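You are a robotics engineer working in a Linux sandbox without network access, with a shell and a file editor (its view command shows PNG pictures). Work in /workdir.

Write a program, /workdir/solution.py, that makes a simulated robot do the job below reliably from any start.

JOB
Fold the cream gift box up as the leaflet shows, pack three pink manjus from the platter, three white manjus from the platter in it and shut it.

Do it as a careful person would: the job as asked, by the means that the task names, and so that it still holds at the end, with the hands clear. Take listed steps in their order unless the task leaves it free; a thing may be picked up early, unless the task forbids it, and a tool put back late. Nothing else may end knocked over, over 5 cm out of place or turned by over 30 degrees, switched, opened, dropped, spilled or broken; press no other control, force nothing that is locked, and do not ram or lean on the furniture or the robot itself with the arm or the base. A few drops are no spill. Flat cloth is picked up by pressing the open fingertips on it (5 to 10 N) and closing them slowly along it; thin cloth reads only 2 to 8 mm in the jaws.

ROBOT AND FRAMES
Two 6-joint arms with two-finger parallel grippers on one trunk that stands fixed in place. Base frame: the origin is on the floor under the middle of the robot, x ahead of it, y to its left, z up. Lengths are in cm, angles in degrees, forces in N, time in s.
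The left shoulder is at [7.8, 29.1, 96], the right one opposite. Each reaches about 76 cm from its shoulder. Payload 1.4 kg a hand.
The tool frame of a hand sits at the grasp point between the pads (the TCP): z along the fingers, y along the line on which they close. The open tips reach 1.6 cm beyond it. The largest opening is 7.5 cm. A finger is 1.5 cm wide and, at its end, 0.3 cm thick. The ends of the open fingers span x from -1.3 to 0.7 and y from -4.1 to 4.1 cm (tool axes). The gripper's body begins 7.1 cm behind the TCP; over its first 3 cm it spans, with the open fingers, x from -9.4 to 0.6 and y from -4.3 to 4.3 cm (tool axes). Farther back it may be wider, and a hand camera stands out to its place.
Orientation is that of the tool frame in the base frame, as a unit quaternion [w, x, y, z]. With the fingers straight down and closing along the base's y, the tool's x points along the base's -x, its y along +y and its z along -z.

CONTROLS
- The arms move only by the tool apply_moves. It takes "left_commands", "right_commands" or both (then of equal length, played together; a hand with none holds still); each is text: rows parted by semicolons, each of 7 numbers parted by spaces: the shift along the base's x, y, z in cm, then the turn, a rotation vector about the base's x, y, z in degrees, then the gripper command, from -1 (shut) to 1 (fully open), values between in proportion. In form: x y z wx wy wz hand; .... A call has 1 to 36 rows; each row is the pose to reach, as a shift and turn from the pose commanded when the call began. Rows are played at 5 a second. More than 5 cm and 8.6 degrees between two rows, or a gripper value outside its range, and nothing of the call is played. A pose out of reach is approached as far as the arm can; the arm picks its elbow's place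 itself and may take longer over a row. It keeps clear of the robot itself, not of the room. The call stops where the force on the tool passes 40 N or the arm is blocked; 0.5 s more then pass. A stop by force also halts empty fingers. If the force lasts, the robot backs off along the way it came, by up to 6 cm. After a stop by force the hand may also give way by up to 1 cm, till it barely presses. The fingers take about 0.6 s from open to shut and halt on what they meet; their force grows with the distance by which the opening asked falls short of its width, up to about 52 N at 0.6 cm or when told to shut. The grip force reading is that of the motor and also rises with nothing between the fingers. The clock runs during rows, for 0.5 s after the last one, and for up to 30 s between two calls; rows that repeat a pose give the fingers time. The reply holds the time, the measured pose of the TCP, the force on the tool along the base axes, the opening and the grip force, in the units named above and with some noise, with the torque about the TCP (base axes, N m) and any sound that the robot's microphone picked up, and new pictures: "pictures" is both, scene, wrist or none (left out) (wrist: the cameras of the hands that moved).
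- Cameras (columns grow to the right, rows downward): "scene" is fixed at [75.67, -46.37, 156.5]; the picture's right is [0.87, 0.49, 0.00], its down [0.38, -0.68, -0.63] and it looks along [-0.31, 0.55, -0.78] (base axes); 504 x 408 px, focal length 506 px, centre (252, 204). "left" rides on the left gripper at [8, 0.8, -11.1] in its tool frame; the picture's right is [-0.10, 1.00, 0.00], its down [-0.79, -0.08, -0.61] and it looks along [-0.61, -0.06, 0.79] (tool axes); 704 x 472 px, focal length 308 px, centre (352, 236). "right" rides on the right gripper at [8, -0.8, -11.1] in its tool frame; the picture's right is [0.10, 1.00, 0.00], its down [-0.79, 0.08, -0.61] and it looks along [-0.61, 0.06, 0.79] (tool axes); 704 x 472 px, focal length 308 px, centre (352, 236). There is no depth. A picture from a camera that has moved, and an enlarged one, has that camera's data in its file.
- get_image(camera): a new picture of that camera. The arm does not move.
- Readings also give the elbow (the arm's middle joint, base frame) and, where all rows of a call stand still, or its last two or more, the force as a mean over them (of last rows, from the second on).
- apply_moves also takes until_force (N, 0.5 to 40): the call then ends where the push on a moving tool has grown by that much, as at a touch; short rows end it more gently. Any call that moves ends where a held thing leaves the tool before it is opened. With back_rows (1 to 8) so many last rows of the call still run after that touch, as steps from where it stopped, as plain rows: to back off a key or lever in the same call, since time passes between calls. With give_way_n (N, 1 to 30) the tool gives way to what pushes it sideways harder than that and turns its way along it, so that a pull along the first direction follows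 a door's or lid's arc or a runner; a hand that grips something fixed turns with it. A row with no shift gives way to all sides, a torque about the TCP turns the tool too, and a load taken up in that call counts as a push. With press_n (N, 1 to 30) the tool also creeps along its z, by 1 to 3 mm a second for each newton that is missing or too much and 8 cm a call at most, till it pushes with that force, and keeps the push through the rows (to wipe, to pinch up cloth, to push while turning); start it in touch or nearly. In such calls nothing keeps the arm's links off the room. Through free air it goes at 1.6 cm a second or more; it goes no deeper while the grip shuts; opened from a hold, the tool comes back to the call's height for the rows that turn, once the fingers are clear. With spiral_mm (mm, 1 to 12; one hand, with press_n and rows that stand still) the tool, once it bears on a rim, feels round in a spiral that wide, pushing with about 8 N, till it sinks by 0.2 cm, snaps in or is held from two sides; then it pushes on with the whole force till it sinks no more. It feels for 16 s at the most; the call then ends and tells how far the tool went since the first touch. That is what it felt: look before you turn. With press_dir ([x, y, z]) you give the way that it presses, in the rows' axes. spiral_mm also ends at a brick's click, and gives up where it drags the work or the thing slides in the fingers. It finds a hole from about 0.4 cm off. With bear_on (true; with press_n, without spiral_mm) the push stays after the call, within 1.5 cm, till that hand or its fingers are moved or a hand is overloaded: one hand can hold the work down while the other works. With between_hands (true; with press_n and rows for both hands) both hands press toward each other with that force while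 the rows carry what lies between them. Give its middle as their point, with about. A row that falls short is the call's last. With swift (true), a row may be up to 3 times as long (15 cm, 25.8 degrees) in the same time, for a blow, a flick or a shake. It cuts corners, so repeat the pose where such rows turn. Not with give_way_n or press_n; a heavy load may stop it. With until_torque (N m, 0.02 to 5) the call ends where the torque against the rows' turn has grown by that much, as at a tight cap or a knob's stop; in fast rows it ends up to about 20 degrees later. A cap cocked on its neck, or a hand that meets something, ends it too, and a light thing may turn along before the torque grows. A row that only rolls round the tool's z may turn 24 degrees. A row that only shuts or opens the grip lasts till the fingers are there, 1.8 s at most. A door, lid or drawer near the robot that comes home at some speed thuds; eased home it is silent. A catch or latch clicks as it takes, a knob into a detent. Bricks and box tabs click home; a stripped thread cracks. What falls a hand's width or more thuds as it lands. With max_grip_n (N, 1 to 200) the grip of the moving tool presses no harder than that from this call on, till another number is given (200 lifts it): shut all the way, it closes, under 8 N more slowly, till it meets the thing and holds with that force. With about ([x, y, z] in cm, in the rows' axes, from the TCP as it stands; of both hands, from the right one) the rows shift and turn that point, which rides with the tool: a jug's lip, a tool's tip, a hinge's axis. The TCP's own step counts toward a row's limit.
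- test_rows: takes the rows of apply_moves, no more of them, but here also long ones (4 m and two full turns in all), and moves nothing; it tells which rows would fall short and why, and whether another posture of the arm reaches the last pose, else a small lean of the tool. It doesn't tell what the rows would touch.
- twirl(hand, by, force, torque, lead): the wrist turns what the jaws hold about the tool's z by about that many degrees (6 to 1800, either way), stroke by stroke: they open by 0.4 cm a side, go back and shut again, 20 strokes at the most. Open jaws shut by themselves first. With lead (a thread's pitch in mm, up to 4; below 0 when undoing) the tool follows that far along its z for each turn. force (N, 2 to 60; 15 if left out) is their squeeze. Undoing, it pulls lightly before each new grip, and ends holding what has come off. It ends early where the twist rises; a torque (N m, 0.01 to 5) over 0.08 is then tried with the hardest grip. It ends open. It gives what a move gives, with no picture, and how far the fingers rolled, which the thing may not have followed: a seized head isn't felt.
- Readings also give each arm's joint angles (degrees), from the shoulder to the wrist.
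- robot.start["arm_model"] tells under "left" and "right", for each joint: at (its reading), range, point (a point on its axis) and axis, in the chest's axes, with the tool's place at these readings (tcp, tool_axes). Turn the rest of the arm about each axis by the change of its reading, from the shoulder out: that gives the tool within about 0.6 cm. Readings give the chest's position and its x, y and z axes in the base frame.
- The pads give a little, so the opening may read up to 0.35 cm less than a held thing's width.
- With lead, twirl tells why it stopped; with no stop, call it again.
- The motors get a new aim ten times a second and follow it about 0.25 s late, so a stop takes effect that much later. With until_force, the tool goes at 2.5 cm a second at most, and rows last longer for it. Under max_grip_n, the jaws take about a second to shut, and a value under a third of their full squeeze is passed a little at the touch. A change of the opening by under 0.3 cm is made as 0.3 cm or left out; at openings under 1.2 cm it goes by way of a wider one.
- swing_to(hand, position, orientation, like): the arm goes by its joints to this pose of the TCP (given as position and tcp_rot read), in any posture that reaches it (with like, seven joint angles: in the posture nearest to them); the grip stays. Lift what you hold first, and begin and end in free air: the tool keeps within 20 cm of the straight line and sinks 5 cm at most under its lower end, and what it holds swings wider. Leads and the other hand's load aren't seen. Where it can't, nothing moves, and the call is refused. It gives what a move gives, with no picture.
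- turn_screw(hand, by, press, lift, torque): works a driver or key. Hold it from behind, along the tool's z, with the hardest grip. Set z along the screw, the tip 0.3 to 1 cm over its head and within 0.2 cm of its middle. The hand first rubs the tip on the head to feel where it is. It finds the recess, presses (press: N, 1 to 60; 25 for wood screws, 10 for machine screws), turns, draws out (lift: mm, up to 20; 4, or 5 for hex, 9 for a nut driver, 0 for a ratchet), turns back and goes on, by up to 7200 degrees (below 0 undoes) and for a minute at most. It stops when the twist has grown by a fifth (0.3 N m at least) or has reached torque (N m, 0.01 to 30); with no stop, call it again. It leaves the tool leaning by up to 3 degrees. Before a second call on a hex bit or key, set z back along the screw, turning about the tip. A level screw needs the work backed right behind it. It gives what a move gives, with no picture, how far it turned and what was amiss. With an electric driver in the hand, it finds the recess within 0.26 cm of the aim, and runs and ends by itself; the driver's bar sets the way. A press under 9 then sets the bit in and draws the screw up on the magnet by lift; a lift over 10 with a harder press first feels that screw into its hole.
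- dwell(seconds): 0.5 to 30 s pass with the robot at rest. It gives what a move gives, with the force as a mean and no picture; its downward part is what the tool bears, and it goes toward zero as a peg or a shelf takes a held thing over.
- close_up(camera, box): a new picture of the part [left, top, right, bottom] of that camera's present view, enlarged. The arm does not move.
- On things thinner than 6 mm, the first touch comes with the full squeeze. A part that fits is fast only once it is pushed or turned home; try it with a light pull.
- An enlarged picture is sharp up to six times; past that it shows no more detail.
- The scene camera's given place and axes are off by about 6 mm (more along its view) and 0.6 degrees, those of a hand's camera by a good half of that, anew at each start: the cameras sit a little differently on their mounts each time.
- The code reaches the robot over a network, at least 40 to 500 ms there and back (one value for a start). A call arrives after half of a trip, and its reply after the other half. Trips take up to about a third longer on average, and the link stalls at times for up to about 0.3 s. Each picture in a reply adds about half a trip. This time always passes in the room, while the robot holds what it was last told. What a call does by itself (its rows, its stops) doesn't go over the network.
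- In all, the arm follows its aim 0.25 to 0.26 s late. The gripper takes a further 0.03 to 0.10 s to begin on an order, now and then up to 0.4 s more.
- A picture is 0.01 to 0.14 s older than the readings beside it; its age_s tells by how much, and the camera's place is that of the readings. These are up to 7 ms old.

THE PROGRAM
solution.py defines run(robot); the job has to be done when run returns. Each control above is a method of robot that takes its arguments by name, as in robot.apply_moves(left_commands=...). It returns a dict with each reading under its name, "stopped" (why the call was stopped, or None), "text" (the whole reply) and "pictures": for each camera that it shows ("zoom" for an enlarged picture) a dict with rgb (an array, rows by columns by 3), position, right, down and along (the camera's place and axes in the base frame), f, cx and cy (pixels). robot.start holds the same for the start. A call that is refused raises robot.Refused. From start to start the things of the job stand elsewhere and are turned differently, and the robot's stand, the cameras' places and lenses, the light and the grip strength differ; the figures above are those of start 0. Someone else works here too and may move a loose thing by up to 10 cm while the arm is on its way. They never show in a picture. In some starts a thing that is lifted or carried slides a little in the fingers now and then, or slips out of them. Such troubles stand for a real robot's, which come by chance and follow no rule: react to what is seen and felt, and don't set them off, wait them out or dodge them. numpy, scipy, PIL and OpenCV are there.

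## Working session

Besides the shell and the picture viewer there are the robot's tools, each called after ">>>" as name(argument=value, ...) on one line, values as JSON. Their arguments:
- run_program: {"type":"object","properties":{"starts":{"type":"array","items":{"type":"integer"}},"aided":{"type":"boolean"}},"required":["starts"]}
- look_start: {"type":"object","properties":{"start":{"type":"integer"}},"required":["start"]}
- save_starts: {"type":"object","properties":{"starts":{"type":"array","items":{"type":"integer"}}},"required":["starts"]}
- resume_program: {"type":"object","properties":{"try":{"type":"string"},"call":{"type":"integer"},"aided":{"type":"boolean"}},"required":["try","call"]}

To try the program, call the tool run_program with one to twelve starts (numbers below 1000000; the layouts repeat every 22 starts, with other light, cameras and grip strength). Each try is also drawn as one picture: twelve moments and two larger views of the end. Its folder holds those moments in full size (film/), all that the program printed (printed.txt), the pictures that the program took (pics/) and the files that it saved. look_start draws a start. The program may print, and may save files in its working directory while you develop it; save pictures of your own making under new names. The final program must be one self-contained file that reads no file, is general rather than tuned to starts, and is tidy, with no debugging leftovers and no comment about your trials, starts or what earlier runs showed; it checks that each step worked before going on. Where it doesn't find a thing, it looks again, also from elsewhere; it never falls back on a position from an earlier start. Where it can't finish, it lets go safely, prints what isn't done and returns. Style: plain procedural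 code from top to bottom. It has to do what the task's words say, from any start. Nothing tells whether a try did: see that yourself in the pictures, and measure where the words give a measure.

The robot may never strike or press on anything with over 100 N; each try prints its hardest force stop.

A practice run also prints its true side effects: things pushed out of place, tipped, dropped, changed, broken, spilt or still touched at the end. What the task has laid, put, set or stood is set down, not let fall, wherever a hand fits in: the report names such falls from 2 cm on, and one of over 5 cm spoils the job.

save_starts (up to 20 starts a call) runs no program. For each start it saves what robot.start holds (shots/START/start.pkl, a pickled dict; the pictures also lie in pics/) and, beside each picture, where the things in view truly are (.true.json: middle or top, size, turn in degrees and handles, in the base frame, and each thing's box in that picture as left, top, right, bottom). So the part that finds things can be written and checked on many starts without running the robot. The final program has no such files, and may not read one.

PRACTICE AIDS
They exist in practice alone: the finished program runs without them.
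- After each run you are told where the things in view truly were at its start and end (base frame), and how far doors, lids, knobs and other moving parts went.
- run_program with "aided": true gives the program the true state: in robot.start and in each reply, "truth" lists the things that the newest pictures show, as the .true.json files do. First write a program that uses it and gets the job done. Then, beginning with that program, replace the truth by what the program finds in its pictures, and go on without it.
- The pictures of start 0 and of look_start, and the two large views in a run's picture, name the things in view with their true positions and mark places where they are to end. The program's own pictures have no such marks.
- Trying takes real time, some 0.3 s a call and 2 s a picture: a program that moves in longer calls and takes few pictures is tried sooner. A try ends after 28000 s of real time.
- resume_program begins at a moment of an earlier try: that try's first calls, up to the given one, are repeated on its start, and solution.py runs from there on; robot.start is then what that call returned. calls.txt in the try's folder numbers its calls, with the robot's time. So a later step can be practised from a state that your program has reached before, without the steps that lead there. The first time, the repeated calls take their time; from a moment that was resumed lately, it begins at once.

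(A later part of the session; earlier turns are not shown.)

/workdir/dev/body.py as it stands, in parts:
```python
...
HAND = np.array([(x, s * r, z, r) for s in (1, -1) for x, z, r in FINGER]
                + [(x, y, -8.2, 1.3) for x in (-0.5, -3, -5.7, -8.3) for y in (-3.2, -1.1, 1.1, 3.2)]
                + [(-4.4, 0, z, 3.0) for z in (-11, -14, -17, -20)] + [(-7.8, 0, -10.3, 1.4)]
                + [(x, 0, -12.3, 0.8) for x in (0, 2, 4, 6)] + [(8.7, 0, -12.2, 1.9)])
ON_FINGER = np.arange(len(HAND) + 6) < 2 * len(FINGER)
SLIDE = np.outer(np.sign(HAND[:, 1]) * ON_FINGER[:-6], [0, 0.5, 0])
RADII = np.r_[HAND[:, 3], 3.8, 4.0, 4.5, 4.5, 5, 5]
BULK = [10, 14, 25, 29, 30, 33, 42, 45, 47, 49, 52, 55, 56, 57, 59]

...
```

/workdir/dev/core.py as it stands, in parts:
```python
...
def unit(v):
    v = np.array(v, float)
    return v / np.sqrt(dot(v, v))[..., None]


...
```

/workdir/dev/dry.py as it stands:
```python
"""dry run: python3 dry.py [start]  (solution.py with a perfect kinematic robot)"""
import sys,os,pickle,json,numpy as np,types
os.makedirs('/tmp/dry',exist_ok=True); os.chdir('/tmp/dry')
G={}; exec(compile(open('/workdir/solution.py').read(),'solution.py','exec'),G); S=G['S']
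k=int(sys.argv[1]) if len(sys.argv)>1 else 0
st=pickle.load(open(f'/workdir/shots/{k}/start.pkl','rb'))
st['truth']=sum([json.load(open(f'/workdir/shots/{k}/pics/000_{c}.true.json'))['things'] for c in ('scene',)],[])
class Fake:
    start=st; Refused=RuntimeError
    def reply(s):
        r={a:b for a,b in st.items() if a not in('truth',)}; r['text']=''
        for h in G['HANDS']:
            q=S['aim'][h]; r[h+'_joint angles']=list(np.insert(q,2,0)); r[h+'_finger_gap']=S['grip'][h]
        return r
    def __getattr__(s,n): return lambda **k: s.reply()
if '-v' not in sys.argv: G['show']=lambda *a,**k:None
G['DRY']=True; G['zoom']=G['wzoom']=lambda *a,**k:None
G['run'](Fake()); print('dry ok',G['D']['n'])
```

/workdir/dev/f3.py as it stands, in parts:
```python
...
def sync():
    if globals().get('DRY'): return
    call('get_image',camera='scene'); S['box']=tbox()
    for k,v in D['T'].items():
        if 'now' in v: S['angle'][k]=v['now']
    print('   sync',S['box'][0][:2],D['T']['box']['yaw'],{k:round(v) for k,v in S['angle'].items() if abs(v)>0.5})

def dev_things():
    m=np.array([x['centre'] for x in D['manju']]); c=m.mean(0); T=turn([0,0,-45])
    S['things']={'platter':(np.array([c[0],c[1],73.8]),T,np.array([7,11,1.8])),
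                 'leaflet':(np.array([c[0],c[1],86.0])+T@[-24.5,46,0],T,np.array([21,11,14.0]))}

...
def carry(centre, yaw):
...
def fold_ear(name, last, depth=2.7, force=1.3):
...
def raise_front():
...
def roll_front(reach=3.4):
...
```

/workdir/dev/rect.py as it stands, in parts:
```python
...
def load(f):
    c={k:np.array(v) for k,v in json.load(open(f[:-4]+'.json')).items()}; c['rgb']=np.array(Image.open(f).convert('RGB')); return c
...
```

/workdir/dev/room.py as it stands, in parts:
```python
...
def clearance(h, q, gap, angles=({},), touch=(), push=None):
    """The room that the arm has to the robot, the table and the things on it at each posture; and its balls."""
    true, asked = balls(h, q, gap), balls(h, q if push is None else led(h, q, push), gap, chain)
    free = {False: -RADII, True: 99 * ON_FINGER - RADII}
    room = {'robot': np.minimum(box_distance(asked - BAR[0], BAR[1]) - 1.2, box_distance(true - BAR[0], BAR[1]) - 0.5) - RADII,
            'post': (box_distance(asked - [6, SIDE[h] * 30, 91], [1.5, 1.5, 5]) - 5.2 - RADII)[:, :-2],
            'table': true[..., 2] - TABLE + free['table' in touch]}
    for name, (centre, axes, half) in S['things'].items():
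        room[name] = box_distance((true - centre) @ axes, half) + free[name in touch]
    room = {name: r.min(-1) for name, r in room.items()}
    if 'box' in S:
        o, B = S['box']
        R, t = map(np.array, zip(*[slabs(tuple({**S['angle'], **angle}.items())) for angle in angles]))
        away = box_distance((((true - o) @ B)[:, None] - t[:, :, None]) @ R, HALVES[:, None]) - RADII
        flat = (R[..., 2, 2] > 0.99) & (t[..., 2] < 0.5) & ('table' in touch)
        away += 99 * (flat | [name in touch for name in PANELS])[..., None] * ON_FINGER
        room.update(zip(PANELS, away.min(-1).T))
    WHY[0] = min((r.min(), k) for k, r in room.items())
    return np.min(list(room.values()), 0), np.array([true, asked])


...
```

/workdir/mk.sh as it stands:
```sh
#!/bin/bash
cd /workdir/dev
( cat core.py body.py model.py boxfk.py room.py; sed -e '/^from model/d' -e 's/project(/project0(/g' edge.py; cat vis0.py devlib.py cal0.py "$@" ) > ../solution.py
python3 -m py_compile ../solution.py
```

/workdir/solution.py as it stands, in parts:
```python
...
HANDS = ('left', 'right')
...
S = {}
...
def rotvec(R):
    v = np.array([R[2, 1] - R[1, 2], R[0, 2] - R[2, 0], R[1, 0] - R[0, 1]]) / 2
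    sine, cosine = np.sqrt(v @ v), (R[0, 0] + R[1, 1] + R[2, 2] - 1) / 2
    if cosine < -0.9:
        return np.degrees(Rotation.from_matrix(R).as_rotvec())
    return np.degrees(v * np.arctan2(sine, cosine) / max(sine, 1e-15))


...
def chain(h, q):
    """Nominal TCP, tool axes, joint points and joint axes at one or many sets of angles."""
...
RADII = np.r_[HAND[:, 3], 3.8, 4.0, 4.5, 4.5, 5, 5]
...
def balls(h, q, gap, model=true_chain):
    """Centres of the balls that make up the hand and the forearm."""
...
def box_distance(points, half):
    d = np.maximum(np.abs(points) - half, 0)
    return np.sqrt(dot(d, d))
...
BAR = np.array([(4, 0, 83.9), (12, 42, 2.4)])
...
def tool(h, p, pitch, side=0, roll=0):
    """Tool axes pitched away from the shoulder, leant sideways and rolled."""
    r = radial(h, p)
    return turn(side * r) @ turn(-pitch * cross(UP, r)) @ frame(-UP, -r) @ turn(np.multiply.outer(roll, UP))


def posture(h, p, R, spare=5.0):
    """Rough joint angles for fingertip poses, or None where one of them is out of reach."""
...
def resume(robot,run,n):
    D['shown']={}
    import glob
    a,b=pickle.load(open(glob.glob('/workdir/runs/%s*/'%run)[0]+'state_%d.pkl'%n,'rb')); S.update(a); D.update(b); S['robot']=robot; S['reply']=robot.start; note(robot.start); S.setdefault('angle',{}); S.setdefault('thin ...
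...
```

>>> resume_program(try="030_start0", call=59, aided=true)

```text
start 0: the program crashed; ended at 182 s after 5 calls; force stops 0; side effects: bun box front is still touched; picture: runs/034_start0/film.png
truly, at the start (base frame, cm): cream gift box middle [40.8, 15.8, 72.1], turned -46.0 degrees; pink manju middle [63.1, 0.9, 74.2], turned -45.0 degrees; cream gift box inside top [40.9, 16.0, 72.3], turned -46.0 degrees; pink manju middle [57.6, -4.6, 74.2], turned -45.0 degrees; pink manju middle [52.1, -10.1, 74.2], turned -45.0 degrees; white manju middle [57.8, -15.8, 74.2], turned -45.0 degrees; white manju middle [63.3, -10.2, 74.2], turned -45.0 degrees; white manju middle [68.8, -4.7, 74.2], turned -45.0 degrees; cream gift box left front ear middle [24.6, 17.9, 72.1], turned to -0.0 degrees (shut 90.0, open 0.0); cream gift box front wall middle [33.4, 8.8, 72.1], turned to -0.0 degrees (shut 90.0, open 0.0); cream gift box wall top middle [31.3, 6.8, 72.1], turned to -0.0 degrees (shut 90.0, open 0.0); cream gift box left side middle [32.0, 25.0, 72.1], turned to 0.0 degrees (shut 90.0, open 0.0); cream gift box inner wall middle [29.3, 4.8, 72.1], turned to -0.0 degrees (shut 90.0, open 0.0); cream gift box right front ear middle [42.2, -0.4, 72.1], turned to -0.0 degrees (shut 90.0, open 0.0); cream gift box left back ear middle [39.3, 32.1, 72.1], turned to 0.0 degrees (shut 90.0, open 0.0); cream gift box back wall middle [48.2, 22.9, 72.1], turned to -0.0 degrees (shut 90.0, open 0.0)
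truly, at the end (base frame, cm): cream gift box middle [38.6, 13.0, 72.2], turned -44.0 degrees; pink manju middle [63.1, 0.9, 74.2], turned -45.0 degrees; cream gift box inside top [38.7, 13.1, 72.3], turned -44.0 degrees; pink manju middle [57.6, -4.6, 74.2], turned -45.0 degrees; pink manju middle [52.1, -10.1, 74.2], turned -45.0 degrees; white manju middle [57.8, -15.8, 74.2], turned -45.0 degrees; white manju middle [63.3, -10.2, 74.2], turned -45.0 degrees; white manju middle [68.8, -4.7, 74.2], turned -45.0 degrees; cream gift box front wall middle [31.5, 5.6, 72.1], turned to -0.0 degrees (shut 90.0, open 0.0); cream gift box left front ear middle [23.5, 13.4, 74.5], turned to -1.0 degrees (shut 90.0, open 0.0); cream gift box right front ear middle [39.3, -2.0, 74.6], turned to -0.9 degrees (shut 90.0, open 0.0); cream gift box wall top middle [29.5, 3.6, 72.1], turned to 0.1 degrees (shut 90.0, open 0.0); cream gift box inner wall middle [27.5, 1.5, 72.2], turned to 0.0 degrees (shut 90.0, open 0.0); cream gift box left side middle [30.6, 20.7, 74.5], turned to 68.1 degrees (shut 90.0, open 0.0); cream gift box right side middle [46.4, 5.4, 74.6], turned to 73.2 degrees (shut 90.0, open 0.0); cream gift box left back ear middle [37.7, 28.0, 74.5], turned to -1.1 degrees (shut 90.0, open 0.0)
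truly, parts that move: cream gift box left front ear turns from 90 (shut) to 0 (open) degrees: -0 at the start, -1 to -0 on the way, -1 at the end; cream gift box front wall turns from 90 (shut) to 0 (open) degrees: -0 at the start, -0 to -0 on the way, -0 at the end; cream gift box wall top turns from 90 (shut) to 0 (open) degrees: -0 at the start, -0 to 0.1 on the way, 0.1 at the end; cream gift box left side turns from 90 (shut) to 0 (open) degrees: 0 at the start, 0 to 68.1 on the way, 68.1 at the end; cream gift box inner wall turns from 90 (shut) to 0 (open) degrees: -0 at the start, -0 to -0 on the way, 0 at the end; cream gift box right front ear turns from 90 (shut) to 0 (open) degrees: -0 at the start, -0.9 to -0 on the way, -0.9 at the end; cream gift box left back ear turns from 90 (shut) to 0 (open) degrees: 0 at the start, -1.1 to 0 on the way, -1.1 at the end; cream gift box back wall turns from 90 (shut) to 0 (open) degrees: -0 at the start, -0 to -0 on the way, -0 at the end
   sync [38.6 13. ] -44.0 {'ls': 68, 'lfe': -1, 'rfe': -1, 'lbe': -1, 'rs': 73}
 > fold the lfe l c8.9 robot0.8 p[-15. -11.  5.] z[ 0.2 -0.4 -0.9] x[-0.7 0.6 -0.4] r c0.5 rs1.2 p[ 5. -10.  0.] z[ 0. 0. -1.] x[-0.7 -0.7 0. ] apart 0.8
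   # 64 left hand out of reach, approached as far as the arm can: row 4 (row 4: the arm would meet the robot's body; short by 1.2 cm and 0.0 degrees)
Traceback (most recent call last):
  File "solution.py", line 931, in run
    fold_ear(e,l); sync()
    ~~~~~~~~^^^^^
  File "solution.py", line 847, in fold_ear
    work(a, b, path[1:8]); show('half', [h])
    ~~~~^^^^^^^^^^^^^^^^^
  File "solution.py", line 730, in work
    return move(speed=speed, hold=hold, **{a['hand']: path, b['hand']: counter})
  File "solution.py", line 240, in move
    play(plan({h: w if isinstance(w, list) else [w] for h, w in paths.items()}, speed, spin), hold, **(options or {}))
    ~~~~^^^^^^^^^^^^^^^^^^^^^^^^^^^^^^^^^^^^^^^^^^^^^^^^^^^^^^^^^^^^^^^^^^^^^^^^^^^^^^^^^^^^^^^^^^^^^^^^^^^^^^^^^^^^^^
  File "solution.py", line 236, in play
    raise Trouble('the move ended early: %s' % (reply['stopped'] or 'out of reach'))
<run_path>.Trouble: the move ended early: out of reach
```

```bash
cd /workdir/dev; cat > e8.py <<'E'
def run(robot):
    resume(robot,'010',24); rng=np.random.default_rng(0); out=[]
    while len(out)<300:
        h=HANDS[len(out)%3==2]
        p=np.array([rng.uniform(12,24),rng.uniform(-8,32) if h=='left' else rng.uniform(-20,15),rng.uniform(72,79)])
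        R=tool(h,p,rng.uniform(-35,20),rng.uniform(-30,30),rng.uniform(-110,110)); gap=rng.choice([0,6.5])
        ps=p+np.outer(np.linspace(14,0,141),[1,0,0]); Q=posture(h,ps,np.array([R]*141))
        if Q is None: continue
        ds=(box_distance(balls(h,Q,gap,chain)-BAR[0],BAR[1])-RADII).min(1)
        if ds[0]<6 or ds.min()>-0.5: continue
        i0=np.argmax(ds<5); i1=np.argmax(ds<-0.5)
        q0=S['sent'][h]; top=posture(h,ps[0]+[3,0,8],R)
        if top is None: continue
        qs=[q0+f*(top-q0) for f in (.25,.5,.75,1)]+[Q[0]]+[Q[i] for i in np.linspace(i0,i1,31).astype(int)]
        p0,R0=S['command'][h]; L=[]
        for q in qs:
            p,R=chain(h,q)[:2]; L.append(' '.join('%.3f'%v for v in (*(p-p0),*rotvec(R@R0.T),gap/3.75-1)))
        try: r=robot.test_rows(**{h+'_commands':'; '.join(L)})
        except robot.Refused as e: print(e); continue
        out.append((h,qs,gap,r['text']))
    pickle.dump(out,open('probe.pkl','wb'))
E
cd ..; ./mk.sh f3.py e8.py
cat > dev/an8.py <<'E'
import sys,pickle,numpy as np,re,glob
G={}; exec(compile(open('/workdir/solution.py').read(),'s','exec'),G); S=G['S']; globals().update({k:v for k,v in G.items() if not k.startswith('__')})
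a,b=pickle.load(open('/workdir/runs/034_start0/state_61.pkl','rb')); S.update(a)
out=pickle.load(open(sorted(glob.glob('/workdir/runs/*/probe.pkl'))[-1],'rb'))
def name(i):
    if i<30: return 'f'
    i-=30
    return 'body' if i<16 else 'mot' if i<20 else 'knob' if i==20 else 'stick' if i<25 else 'cam' if i==25 else 'L%d'%(i-26)
res={}
for h,qs,gap,t in out:
    m=re.search(r'\(rows? (\d+): ([^;]*); short by ([\d.]+)',t)
    k=int(m.group(1))-1 if m else 35
    if m and ('body' not in m.group(2) or k<5): print(t[:90]); continue
    c=balls(h,qs[k],gap,chain); d=box_distance(c-BAR[0],BAR[1])-RADII; i=d.argmin()
    res.setdefault(name(i),[]).append((round(d[i]+(float(m.group(3)) if m else 0),1),round(c[i][2]),round(c[i][1])))
for k,v in res.items():
    v=np.array(sorted(v)); print(k,len(v),np.percentile(v[:,0],[0,25,50,75,90,100]),v[-6:].tolist())
E
```

```text
(no output)
```

>>> resume_program(try="010_start0", call=24)

```text
start 0: the program ran to its end; ended at 137 s after 300 calls; force stops 0; side effects: none; picture: runs/035_start0/film.png
truly, at the start (base frame, cm): cream gift box middle [40.8, 15.8, 72.1], turned -46.0 degrees; pink manju middle [63.1, 0.9, 74.2], turned -45.0 degrees; cream gift box inside top [40.9, 16.0, 72.3], turned -46.0 degrees; pink manju middle [57.6, -4.6, 74.2], turned -45.0 degrees; pink manju middle [52.1, -10.1, 74.2], turned -45.0 degrees; white manju middle [57.8, -15.8, 74.2], turned -45.0 degrees; white manju middle [63.3, -10.2, 74.2], turned -45.0 degrees; white manju middle [68.8, -4.7, 74.2], turned -45.0 degrees; cream gift box left front ear middle [24.6, 17.9, 72.1], turned to -0.0 degrees (shut 90.0, open 0.0); cream gift box front wall middle [33.4, 8.8, 72.1], turned to -0.0 degrees (shut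 90.0, open 0.0); cream gift box wall top middle [31.3, 6.8, 72.1], turned to -0.0 degrees (shut 90.0, open 0.0); cream gift box left side middle [32.0, 25.0, 72.1], turned to 0.0 degrees (shut 90.0, open 0.0); cream gift box inner wall middle [29.3, 4.8, 72.1], turned to -0.0 degrees (shut 90.0, open 0.0); cream gift box right front ear middle [42.2, -0.4, 72.1], turned to -0.0 degrees (shut 90.0, open 0.0); cream gift box left back ear middle [39.3, 32.1, 72.1], turned to 0.0 degrees (shut 90.0, open 0.0); cream gift box back wall middle [48.2, 22.9, 72.1], turned to -0.0 degrees (shut 90.0, open 0.0)
truly, at the end (base frame, cm): cream gift box middle [40.8, 15.8, 72.1], turned -46.0 degrees; pink manju middle [63.1, 0.9, 74.2], turned -45.0 degrees; cream gift box inside top [40.9, 16.0, 72.3], turned -46.0 degrees; pink manju middle [57.6, -4.6, 74.2], turned -45.0 degrees; pink manju middle [52.1, -10.1, 74.2], turned -45.0 degrees; white manju middle [57.8, -15.8, 74.2], turned -45.0 degrees; white manju middle [63.3, -10.2, 74.2], turned -45.0 degrees; white manju middle [68.8, -4.7, 74.2], turned -45.0 degrees; cream gift box left back ear middle [39.3, 32.1, 72.1], turned to 0.0 degrees (shut 90.0, open 0.0); cream gift box left lid wing middle [47.3, 38.3, 72.1], turned to 0.0 degrees (shut 90.0, open 0.0); cream gift box left side middle [32.0, 25.0, 72.1], turned to 0.0 degrees (shut 90.0, open 0.0); cream gift box left front ear middle [24.6, 17.9, 72.1], turned to -0.0 degrees (shut 90.0, open 0.0); cream gift box back wall middle [48.2, 22.9, 72.1], turned to -0.0 degrees (shut 90.0, open 0.0); cream gift box lid middle [55.2, 29.6, 72.1], turned to 0.0 degrees (shut 90.0, open 0.0); cream gift box lid flap middle [61.8, 36.0, 72.1], turned to 0.0 degrees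 (shut 90.0, open 0.0); cream gift box right front ear middle [42.2, -0.4, 72.1], turned to -0.0 degrees (shut 90.0, open 0.0)
truly, parts that move: cream gift box left front ear turns from 90 (shut) to 0 (open) degrees: -0 at the start, -0 to -0 on the way, -0 at the end; cream gift box front wall turns from 90 (shut) to 0 (open) degrees: -0 at the start, -0 to -0 on the way, -0 at the end; cream gift box wall top turns from 90 (shut) to 0 (open) degrees: -0 at the start, -0 to -0 on the way, -0 at the end; cream gift box left side turns from 90 (shut) to 0 (open) degrees: 0 at the start, 0 to 0 on the way, 0 at the end; cream gift box inner wall turns from 90 (shut) to 0 (open) degrees: -0 at the start, -0 to -0 on the way, -0 at the end; cream gift box right front ear turns from 90 (shut) to 0 (open) degrees: -0 at the start, -0 to -0 on the way, -0 at the end; cream gift box left back ear turns from 90 (shut) to 0 (open) degrees: 0 at the start, 0 to 0 on the way, 0 at the end; cream gift box back wall turns from 90 (shut) to 0 (open) degrees: -0 at the start, -0 to -0 on the way, -0 at the end
```

```bash
cd /workdir/dev; python3 an8.py | tail -20 | cut -c1-260
```

```text
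left hand would fall short: row 4, 5, 6, 7, 8, 9, 10, 11, 12, 13, 14, 15, 16, 17, 18, 19, 
left hand would fall short: row 4, 5, 6, 7, 8, 9, 10, 11, 12, 13, 14, 15, 16, 17, 18, 19, 
left hand would fall short: row 4, 5, 6, 7, 8, 9, 10, 11, 12, 13, 14, 15, 16, 17, 18, 19, 
left hand would fall short: row 4, 5, 6, 7, 8, 9, 10, 11, 12, 13, 14, 15, 16, 17, 18, 19, 
body 93 [0.5  1.6  1.9  2.4  2.78 3.1 ] [[2.8, 88.0, 33.0], [2.9, 86.0, 13.0], [2.9, 88.0, -5.0], [3.0, 83.0, -9.0], [3.1, 83.0, -6.0], [3.1, 88.0, -3.0]]
f 83 [0.5 1.1 1.3 1.5 1.7 3.5] [[1.9, 80.0, 32.0], [2.0, 80.0, 9.0], [2.1, 81.0, 4.0], [2.2, 80.0, 10.0], [2.4, 80.0, 0.0], [3.5, 87.0, 17.0]]
cam 109 [-0.6 -0.5 -0.1  0.5  0.8  2.1] [[1.0, 89.0, -9.0], [1.1, 88.0, 14.0], [1.2, 89.0, 19.0], [1.6, 85.0, 16.0], [2.0, 87.0, 19.0], [2.1, 88.0, -5.0]]
mot 9 [-0.5  0.   0.5  0.8  1.3  1.3] [[0.1, 86.0, -11.0], [0.5, 87.0, 17.0], [0.6, 88.0, -6.0], [0.8, 88.0, 16.0], [1.3, 87.0, -4.0], [1.3, 88.0, 13.0]]
stick 2 [-0.2   0.12  0.45  0.78  0.97  1.1 ] [[-0.2, 87.0, 24.0], [1.1, 88.0, -21.0]]
```

```bash
cd /workdir/dev; cat >> an8.py <<'E'
A=[]
for h,qs,gap,t in out:
    m=re.search(r'\(rows? (\d+): ([^;]*); short by ([\d.]+)',t)
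    if not m or 'body' not in m.group(2) or int(m.group(1))<6: continue
    k=int(m.group(1))-1
    c=balls(h,qs[k],gap,chain); d=box_distance(c-BAR[0],BAR[1])-RADII; i=d.argmin()
    d0=(box_distance(balls(h,qs[k-1],gap,chain)-BAR[0],BAR[1])-RADII).min()
    O=chain(h,qs[k])[1]; u=O.T@unit(np.clip(c[i],BAR[0]-BAR[1],BAR[0]+BAR[1])-c[i]+1e-9)
    A.append((name(i),gap,tuple(np.round(u*1.2).astype(int).tolist()),d[i],d0,float(m.group(3))))
import collections
g=collections.defaultdict(list)
for a in A: g[a[:3]].append(a[3:])
for k in sorted(g):
    v=np.array(g[k]); 
    if len(v)>2: print(k[0],float(k[1]),k[2],len(v),'refused at',np.percentile(v[:,0],[0,50,100]).round(1),'short',v[:,2].mean().round(1))
E
python3 an8.py | tail -32 | grep refused
```

```text
body 0.0 (-1, -1, 0) 9 refused at [1.1 1.7 2.5] short 0.4
body 0.0 (-1, -1, 1) 3 refused at [2.1 2.1 2.5] short 0.3
body 0.0 (-1, 1, 0) 7 refused at [0.8 1.4 2.2] short 0.4
body 0.0 (0, -1, 0) 25 refused at [1.2 1.7 2.6] short 0.4
body 0.0 (0, 1, 0) 18 refused at [0.8 1.9 2.6] short 0.4
body 0.0 (1, -1, 0) 3 refused at [1.9 1.9 2.4] short 0.5
body 0.0 (1, 1, 0) 3 refused at [1.2 1.6 1.7] short 0.4
body 6.5 (0, -1, 0) 4 refused at [1.  1.2 1.4] short 0.4
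cam 0.0 (0, 0, 1) 5 refused at [-0.1  0.4  0.7] short 0.5
cam 0.0 (1, -1, 0) 5 refused at [-0.6  0.1  0.4] short 0.4
cam 0.0 (1, 0, 0) 7 refused at [-0.6 -0.2 -0.1] short 0.4
cam 0.0 (1, 1, 0) 10 refused at [-0.6 -0.   0.4] short 0.4
cam 6.5 (1, -1, 0) 6 refused at [-0.6  0.1  0.4] short 0.4
cam 6.5 (1, 0, 0) 7 refused at [-0.4 -0.3 -0.1] short 0.3
cam 6.5 (1, 1, 0) 9 refused at [-0.6  0.   0.4] short 0.4
f 6.5 (-1, -1, 0) 5 refused at [0.8 0.8 0.9] short 0.4
f 6.5 (-1, 1, 0) 7 refused at [0.9 1.1 1.2] short 0.4
f 6.5 (0, -1, 0) 27 refused at [0.6 1.  2.1] short 0.4
f 6.5 (0, -1, 1) 3 refused at [0.2 0.5 0.5] short 0.4
f 6.5 (0, 1, 0) 13 refused at [0.6 1.  1.6] short 0.4
f 6.5 (1, -1, 0) 7 refused at [0.6 0.8 1. ] short 0.4
f 6.5 (1, 0, 0) 7 refused at [0.2 0.7 0.9] short 0.4
f 6.5 (1, 1, 0) 4 refused at [0.6 0.9 1.4] short 0.4
mot 0.0 (0, -1, 0) 3 refused at [-0.6 -0.4  0.9] short 0.5
```

```bash
cd /workdir/dev
python3 - <<'E'
s=open('body.py').read()
s=s.replace("                + [(x, 0, -12.3, 0.8) for x in (0, 2, 4, 6)] + [(8.7, 0, -12.2, 1.9)])","                + [(x, y, -8.2, 1.0) for x in (-1.5, -7.3) for y in (-4.7, 4.7)]\n                + [(x, 0, -12.3, 0.8) for x in (0, 2, 4, 6)] + [(8.7, 0, -12.2, 1.9)])")
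s=s.replace("SLIDE = np.outer(np.sign(HAND[:, 1]) * ON_FINGER[:-6], [0, 0.5, 0])","SLIDE = np.outer(np.sign(HAND[:, 1]) * (1 * ON_FINGER[:-6] - (np.abs(HAND[:, 1]) > 4.5)), [0, 0.5, 0])\nMARGIN = np.r_[np.where(HAND[:, 2] < -10.5, 1.0, 1.8), [1.0] * 6]")
s=s.replace("BULK = [10, 14, 25, 29, 30, 33, 42, 45, 47, 49, 52, 55, 56, 57, 59]","BULK = [10, 14, 25, 29, 30, 33, 42, 45, 47, 49, 56, 59, 60, 61, 63]")
open('body.py','w').write(s)
s=open('room.py').read()
s=s.replace("box_distance(asked - BAR[0], BAR[1]) - 1.2,","box_distance(asked - BAR[0], BAR[1]) - MARGIN,")
open('room.py','w').write(s)
E
cat > e9.py <<'E'
def run(robot):
    resume(robot,'030',59); dev_things(); sync()
    if globals().get('DRY'): S['angle'].update(ls=70,rs=70)
    carry((41.5,13),-45); sync()
    for e,l in (('lfe',155),('rfe',155),('lbe',160),('rbe',160)):
        fold_ear(e,l); sync()
    if min(S['angle']['lfe'],S['angle']['rfe'])>50:
        raise_front(); sync()
        if S['angle']['fw']>20: roll_front(); sync()
E
cd ..; ./mk.sh f3.py e9.py; cd dev; time OMP_NUM_THREADS=1 python3 dry.py 0
```

```text
 > carry l c0.3 table2.3 p[-12. -0.  7.] z[ 0.3 -0. -1. ] x[-0. -1. 0.] 
 > fold the lfe l c7.0 robot0.7 p[-15. -11.  5.] z[ 0.4 -0.3 -0.9] x[-0.7 0.5 -0.5] r c0.2 rs3.7 p[ 5. -5. 0.] z[ 0.  0.3 -1. ] x[-0. -1. -0.3] apart 0.8
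 > fold the rfe r c5.2 platter1.4 p[ 14. -11.  5.] z[-0.2 0.2 -1. ] x[-1.  0.2 0.2] l c0.0 rbe2.5 p[-0. 4. 0.] z[ 0. 0. -1.] x[-0.9 -0.4 0. ] apart 3.2
 > fold the lbe l c2.6 ls4.9 p[-14. 11.  5.] z[ 0.5 -0.1 -0.9] x[ 0. -1.  0.2] r c0.2 rs3.7 p[6. 0. 0.] z[ 0.  0.3 -1. ] x[-0. -1. -0.3] apart 1.4
 > fold the rbe l c8.5 platter3.1 p[15. 11. 5.] z[ 0.3 0.1 -0.9] x[-0.9 -0.2 -0.3] r c0.9 lfe3.1 p[ -0. -11.  0.] z[-0.  0.3 -1. ] x[ 1.  0.1 -0. ] apart 2.1
 > raise the front r c0.0 rfe2.5 p[ 0. -16.  3.] z[ 0.  0.1 -1. ] x[-1. -0. 0.] l c1.2 rbe1.6 p[0. 2. 0.] z[ 0.2 -0.5 -0.9] x[-0.4 -0.8 0.4] apart 2.7
 > roll the front r c0.0 base1.0 p[ 0. -17.  5.] z[ 0. 0. -1.] x[-1. -0. 0.] l c0.4 lbe0.7 p[-6. 2. 0.] z[ 0.1 -0.2 -1. ] x[-0.9 -0.4 0. ] apart 1.8
dry ok 129
real	0m15.173s
user	0m15.037s
sys	0m0.084s
```

```bash
cd /workdir; ls; ls dev; cat mk.sh; wc -l dev/*.py
```

```text
__pycache__
dev
mk.sh
mont.py
pics
runs
shots
solution.py
start0
tab.py
view
an1.py
an2.py
an3.py
an4.py
an5.py
an6.py
an7.py
an8.py
body.py
boxfk.py
cal0.py
core.py
devlib.py
dry.py
e0.py
e1.py
e10.py
e2.py
e3.py
e4.py
e5.py
e6.py
e7.py
e8.py
e9.py
edge.py
f1.py
f2.py
f3.py
kin.py
lib0.py
model.py
rect.py
room.py
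vis0.py
#!/bin/bash
cd /workdir/dev
( cat core.py body.py model.py boxfk.py room.py; sed -e '/^from model/d' -e 's/project(/project0(/g' edge.py; cat vis0.py devlib.py cal0.py "$@" ) > ../solution.py
python3 -m py_compile ../solution.py
   16 dev/an1.py
   32 dev/an2.py
   22 dev/an3.py
   18 dev/an4.py
   27 dev/an5.py
   15 dev/an6.py
    9 dev/an7.py
   32 dev/an8.py
   30 dev/body.py
   35 dev/boxfk.py
   29 dev/cal0.py
  253 dev/core.py
   44 dev/devlib.py
   18 dev/dry.py
    1 dev/e0.py
   14 dev/e1.py
   13 dev/e10.py
   19 dev/e2.py
   18 dev/e3.py
   17 dev/e4.py
   14 dev/e5.py
   12 dev/e6.py
    5 dev/e7.py
   21 dev/e8.py
    9 dev/e9.py
   43 dev/edge.py
  104 dev/f1.py
  161 dev/f2.py
  252 dev/f3.py
   25 dev/kin.py
   93 dev/lib0.py
   23 dev/model.py
   20 dev/rect.py
  180 dev/room.py
   41 dev/vis0.py
 1665 total
```

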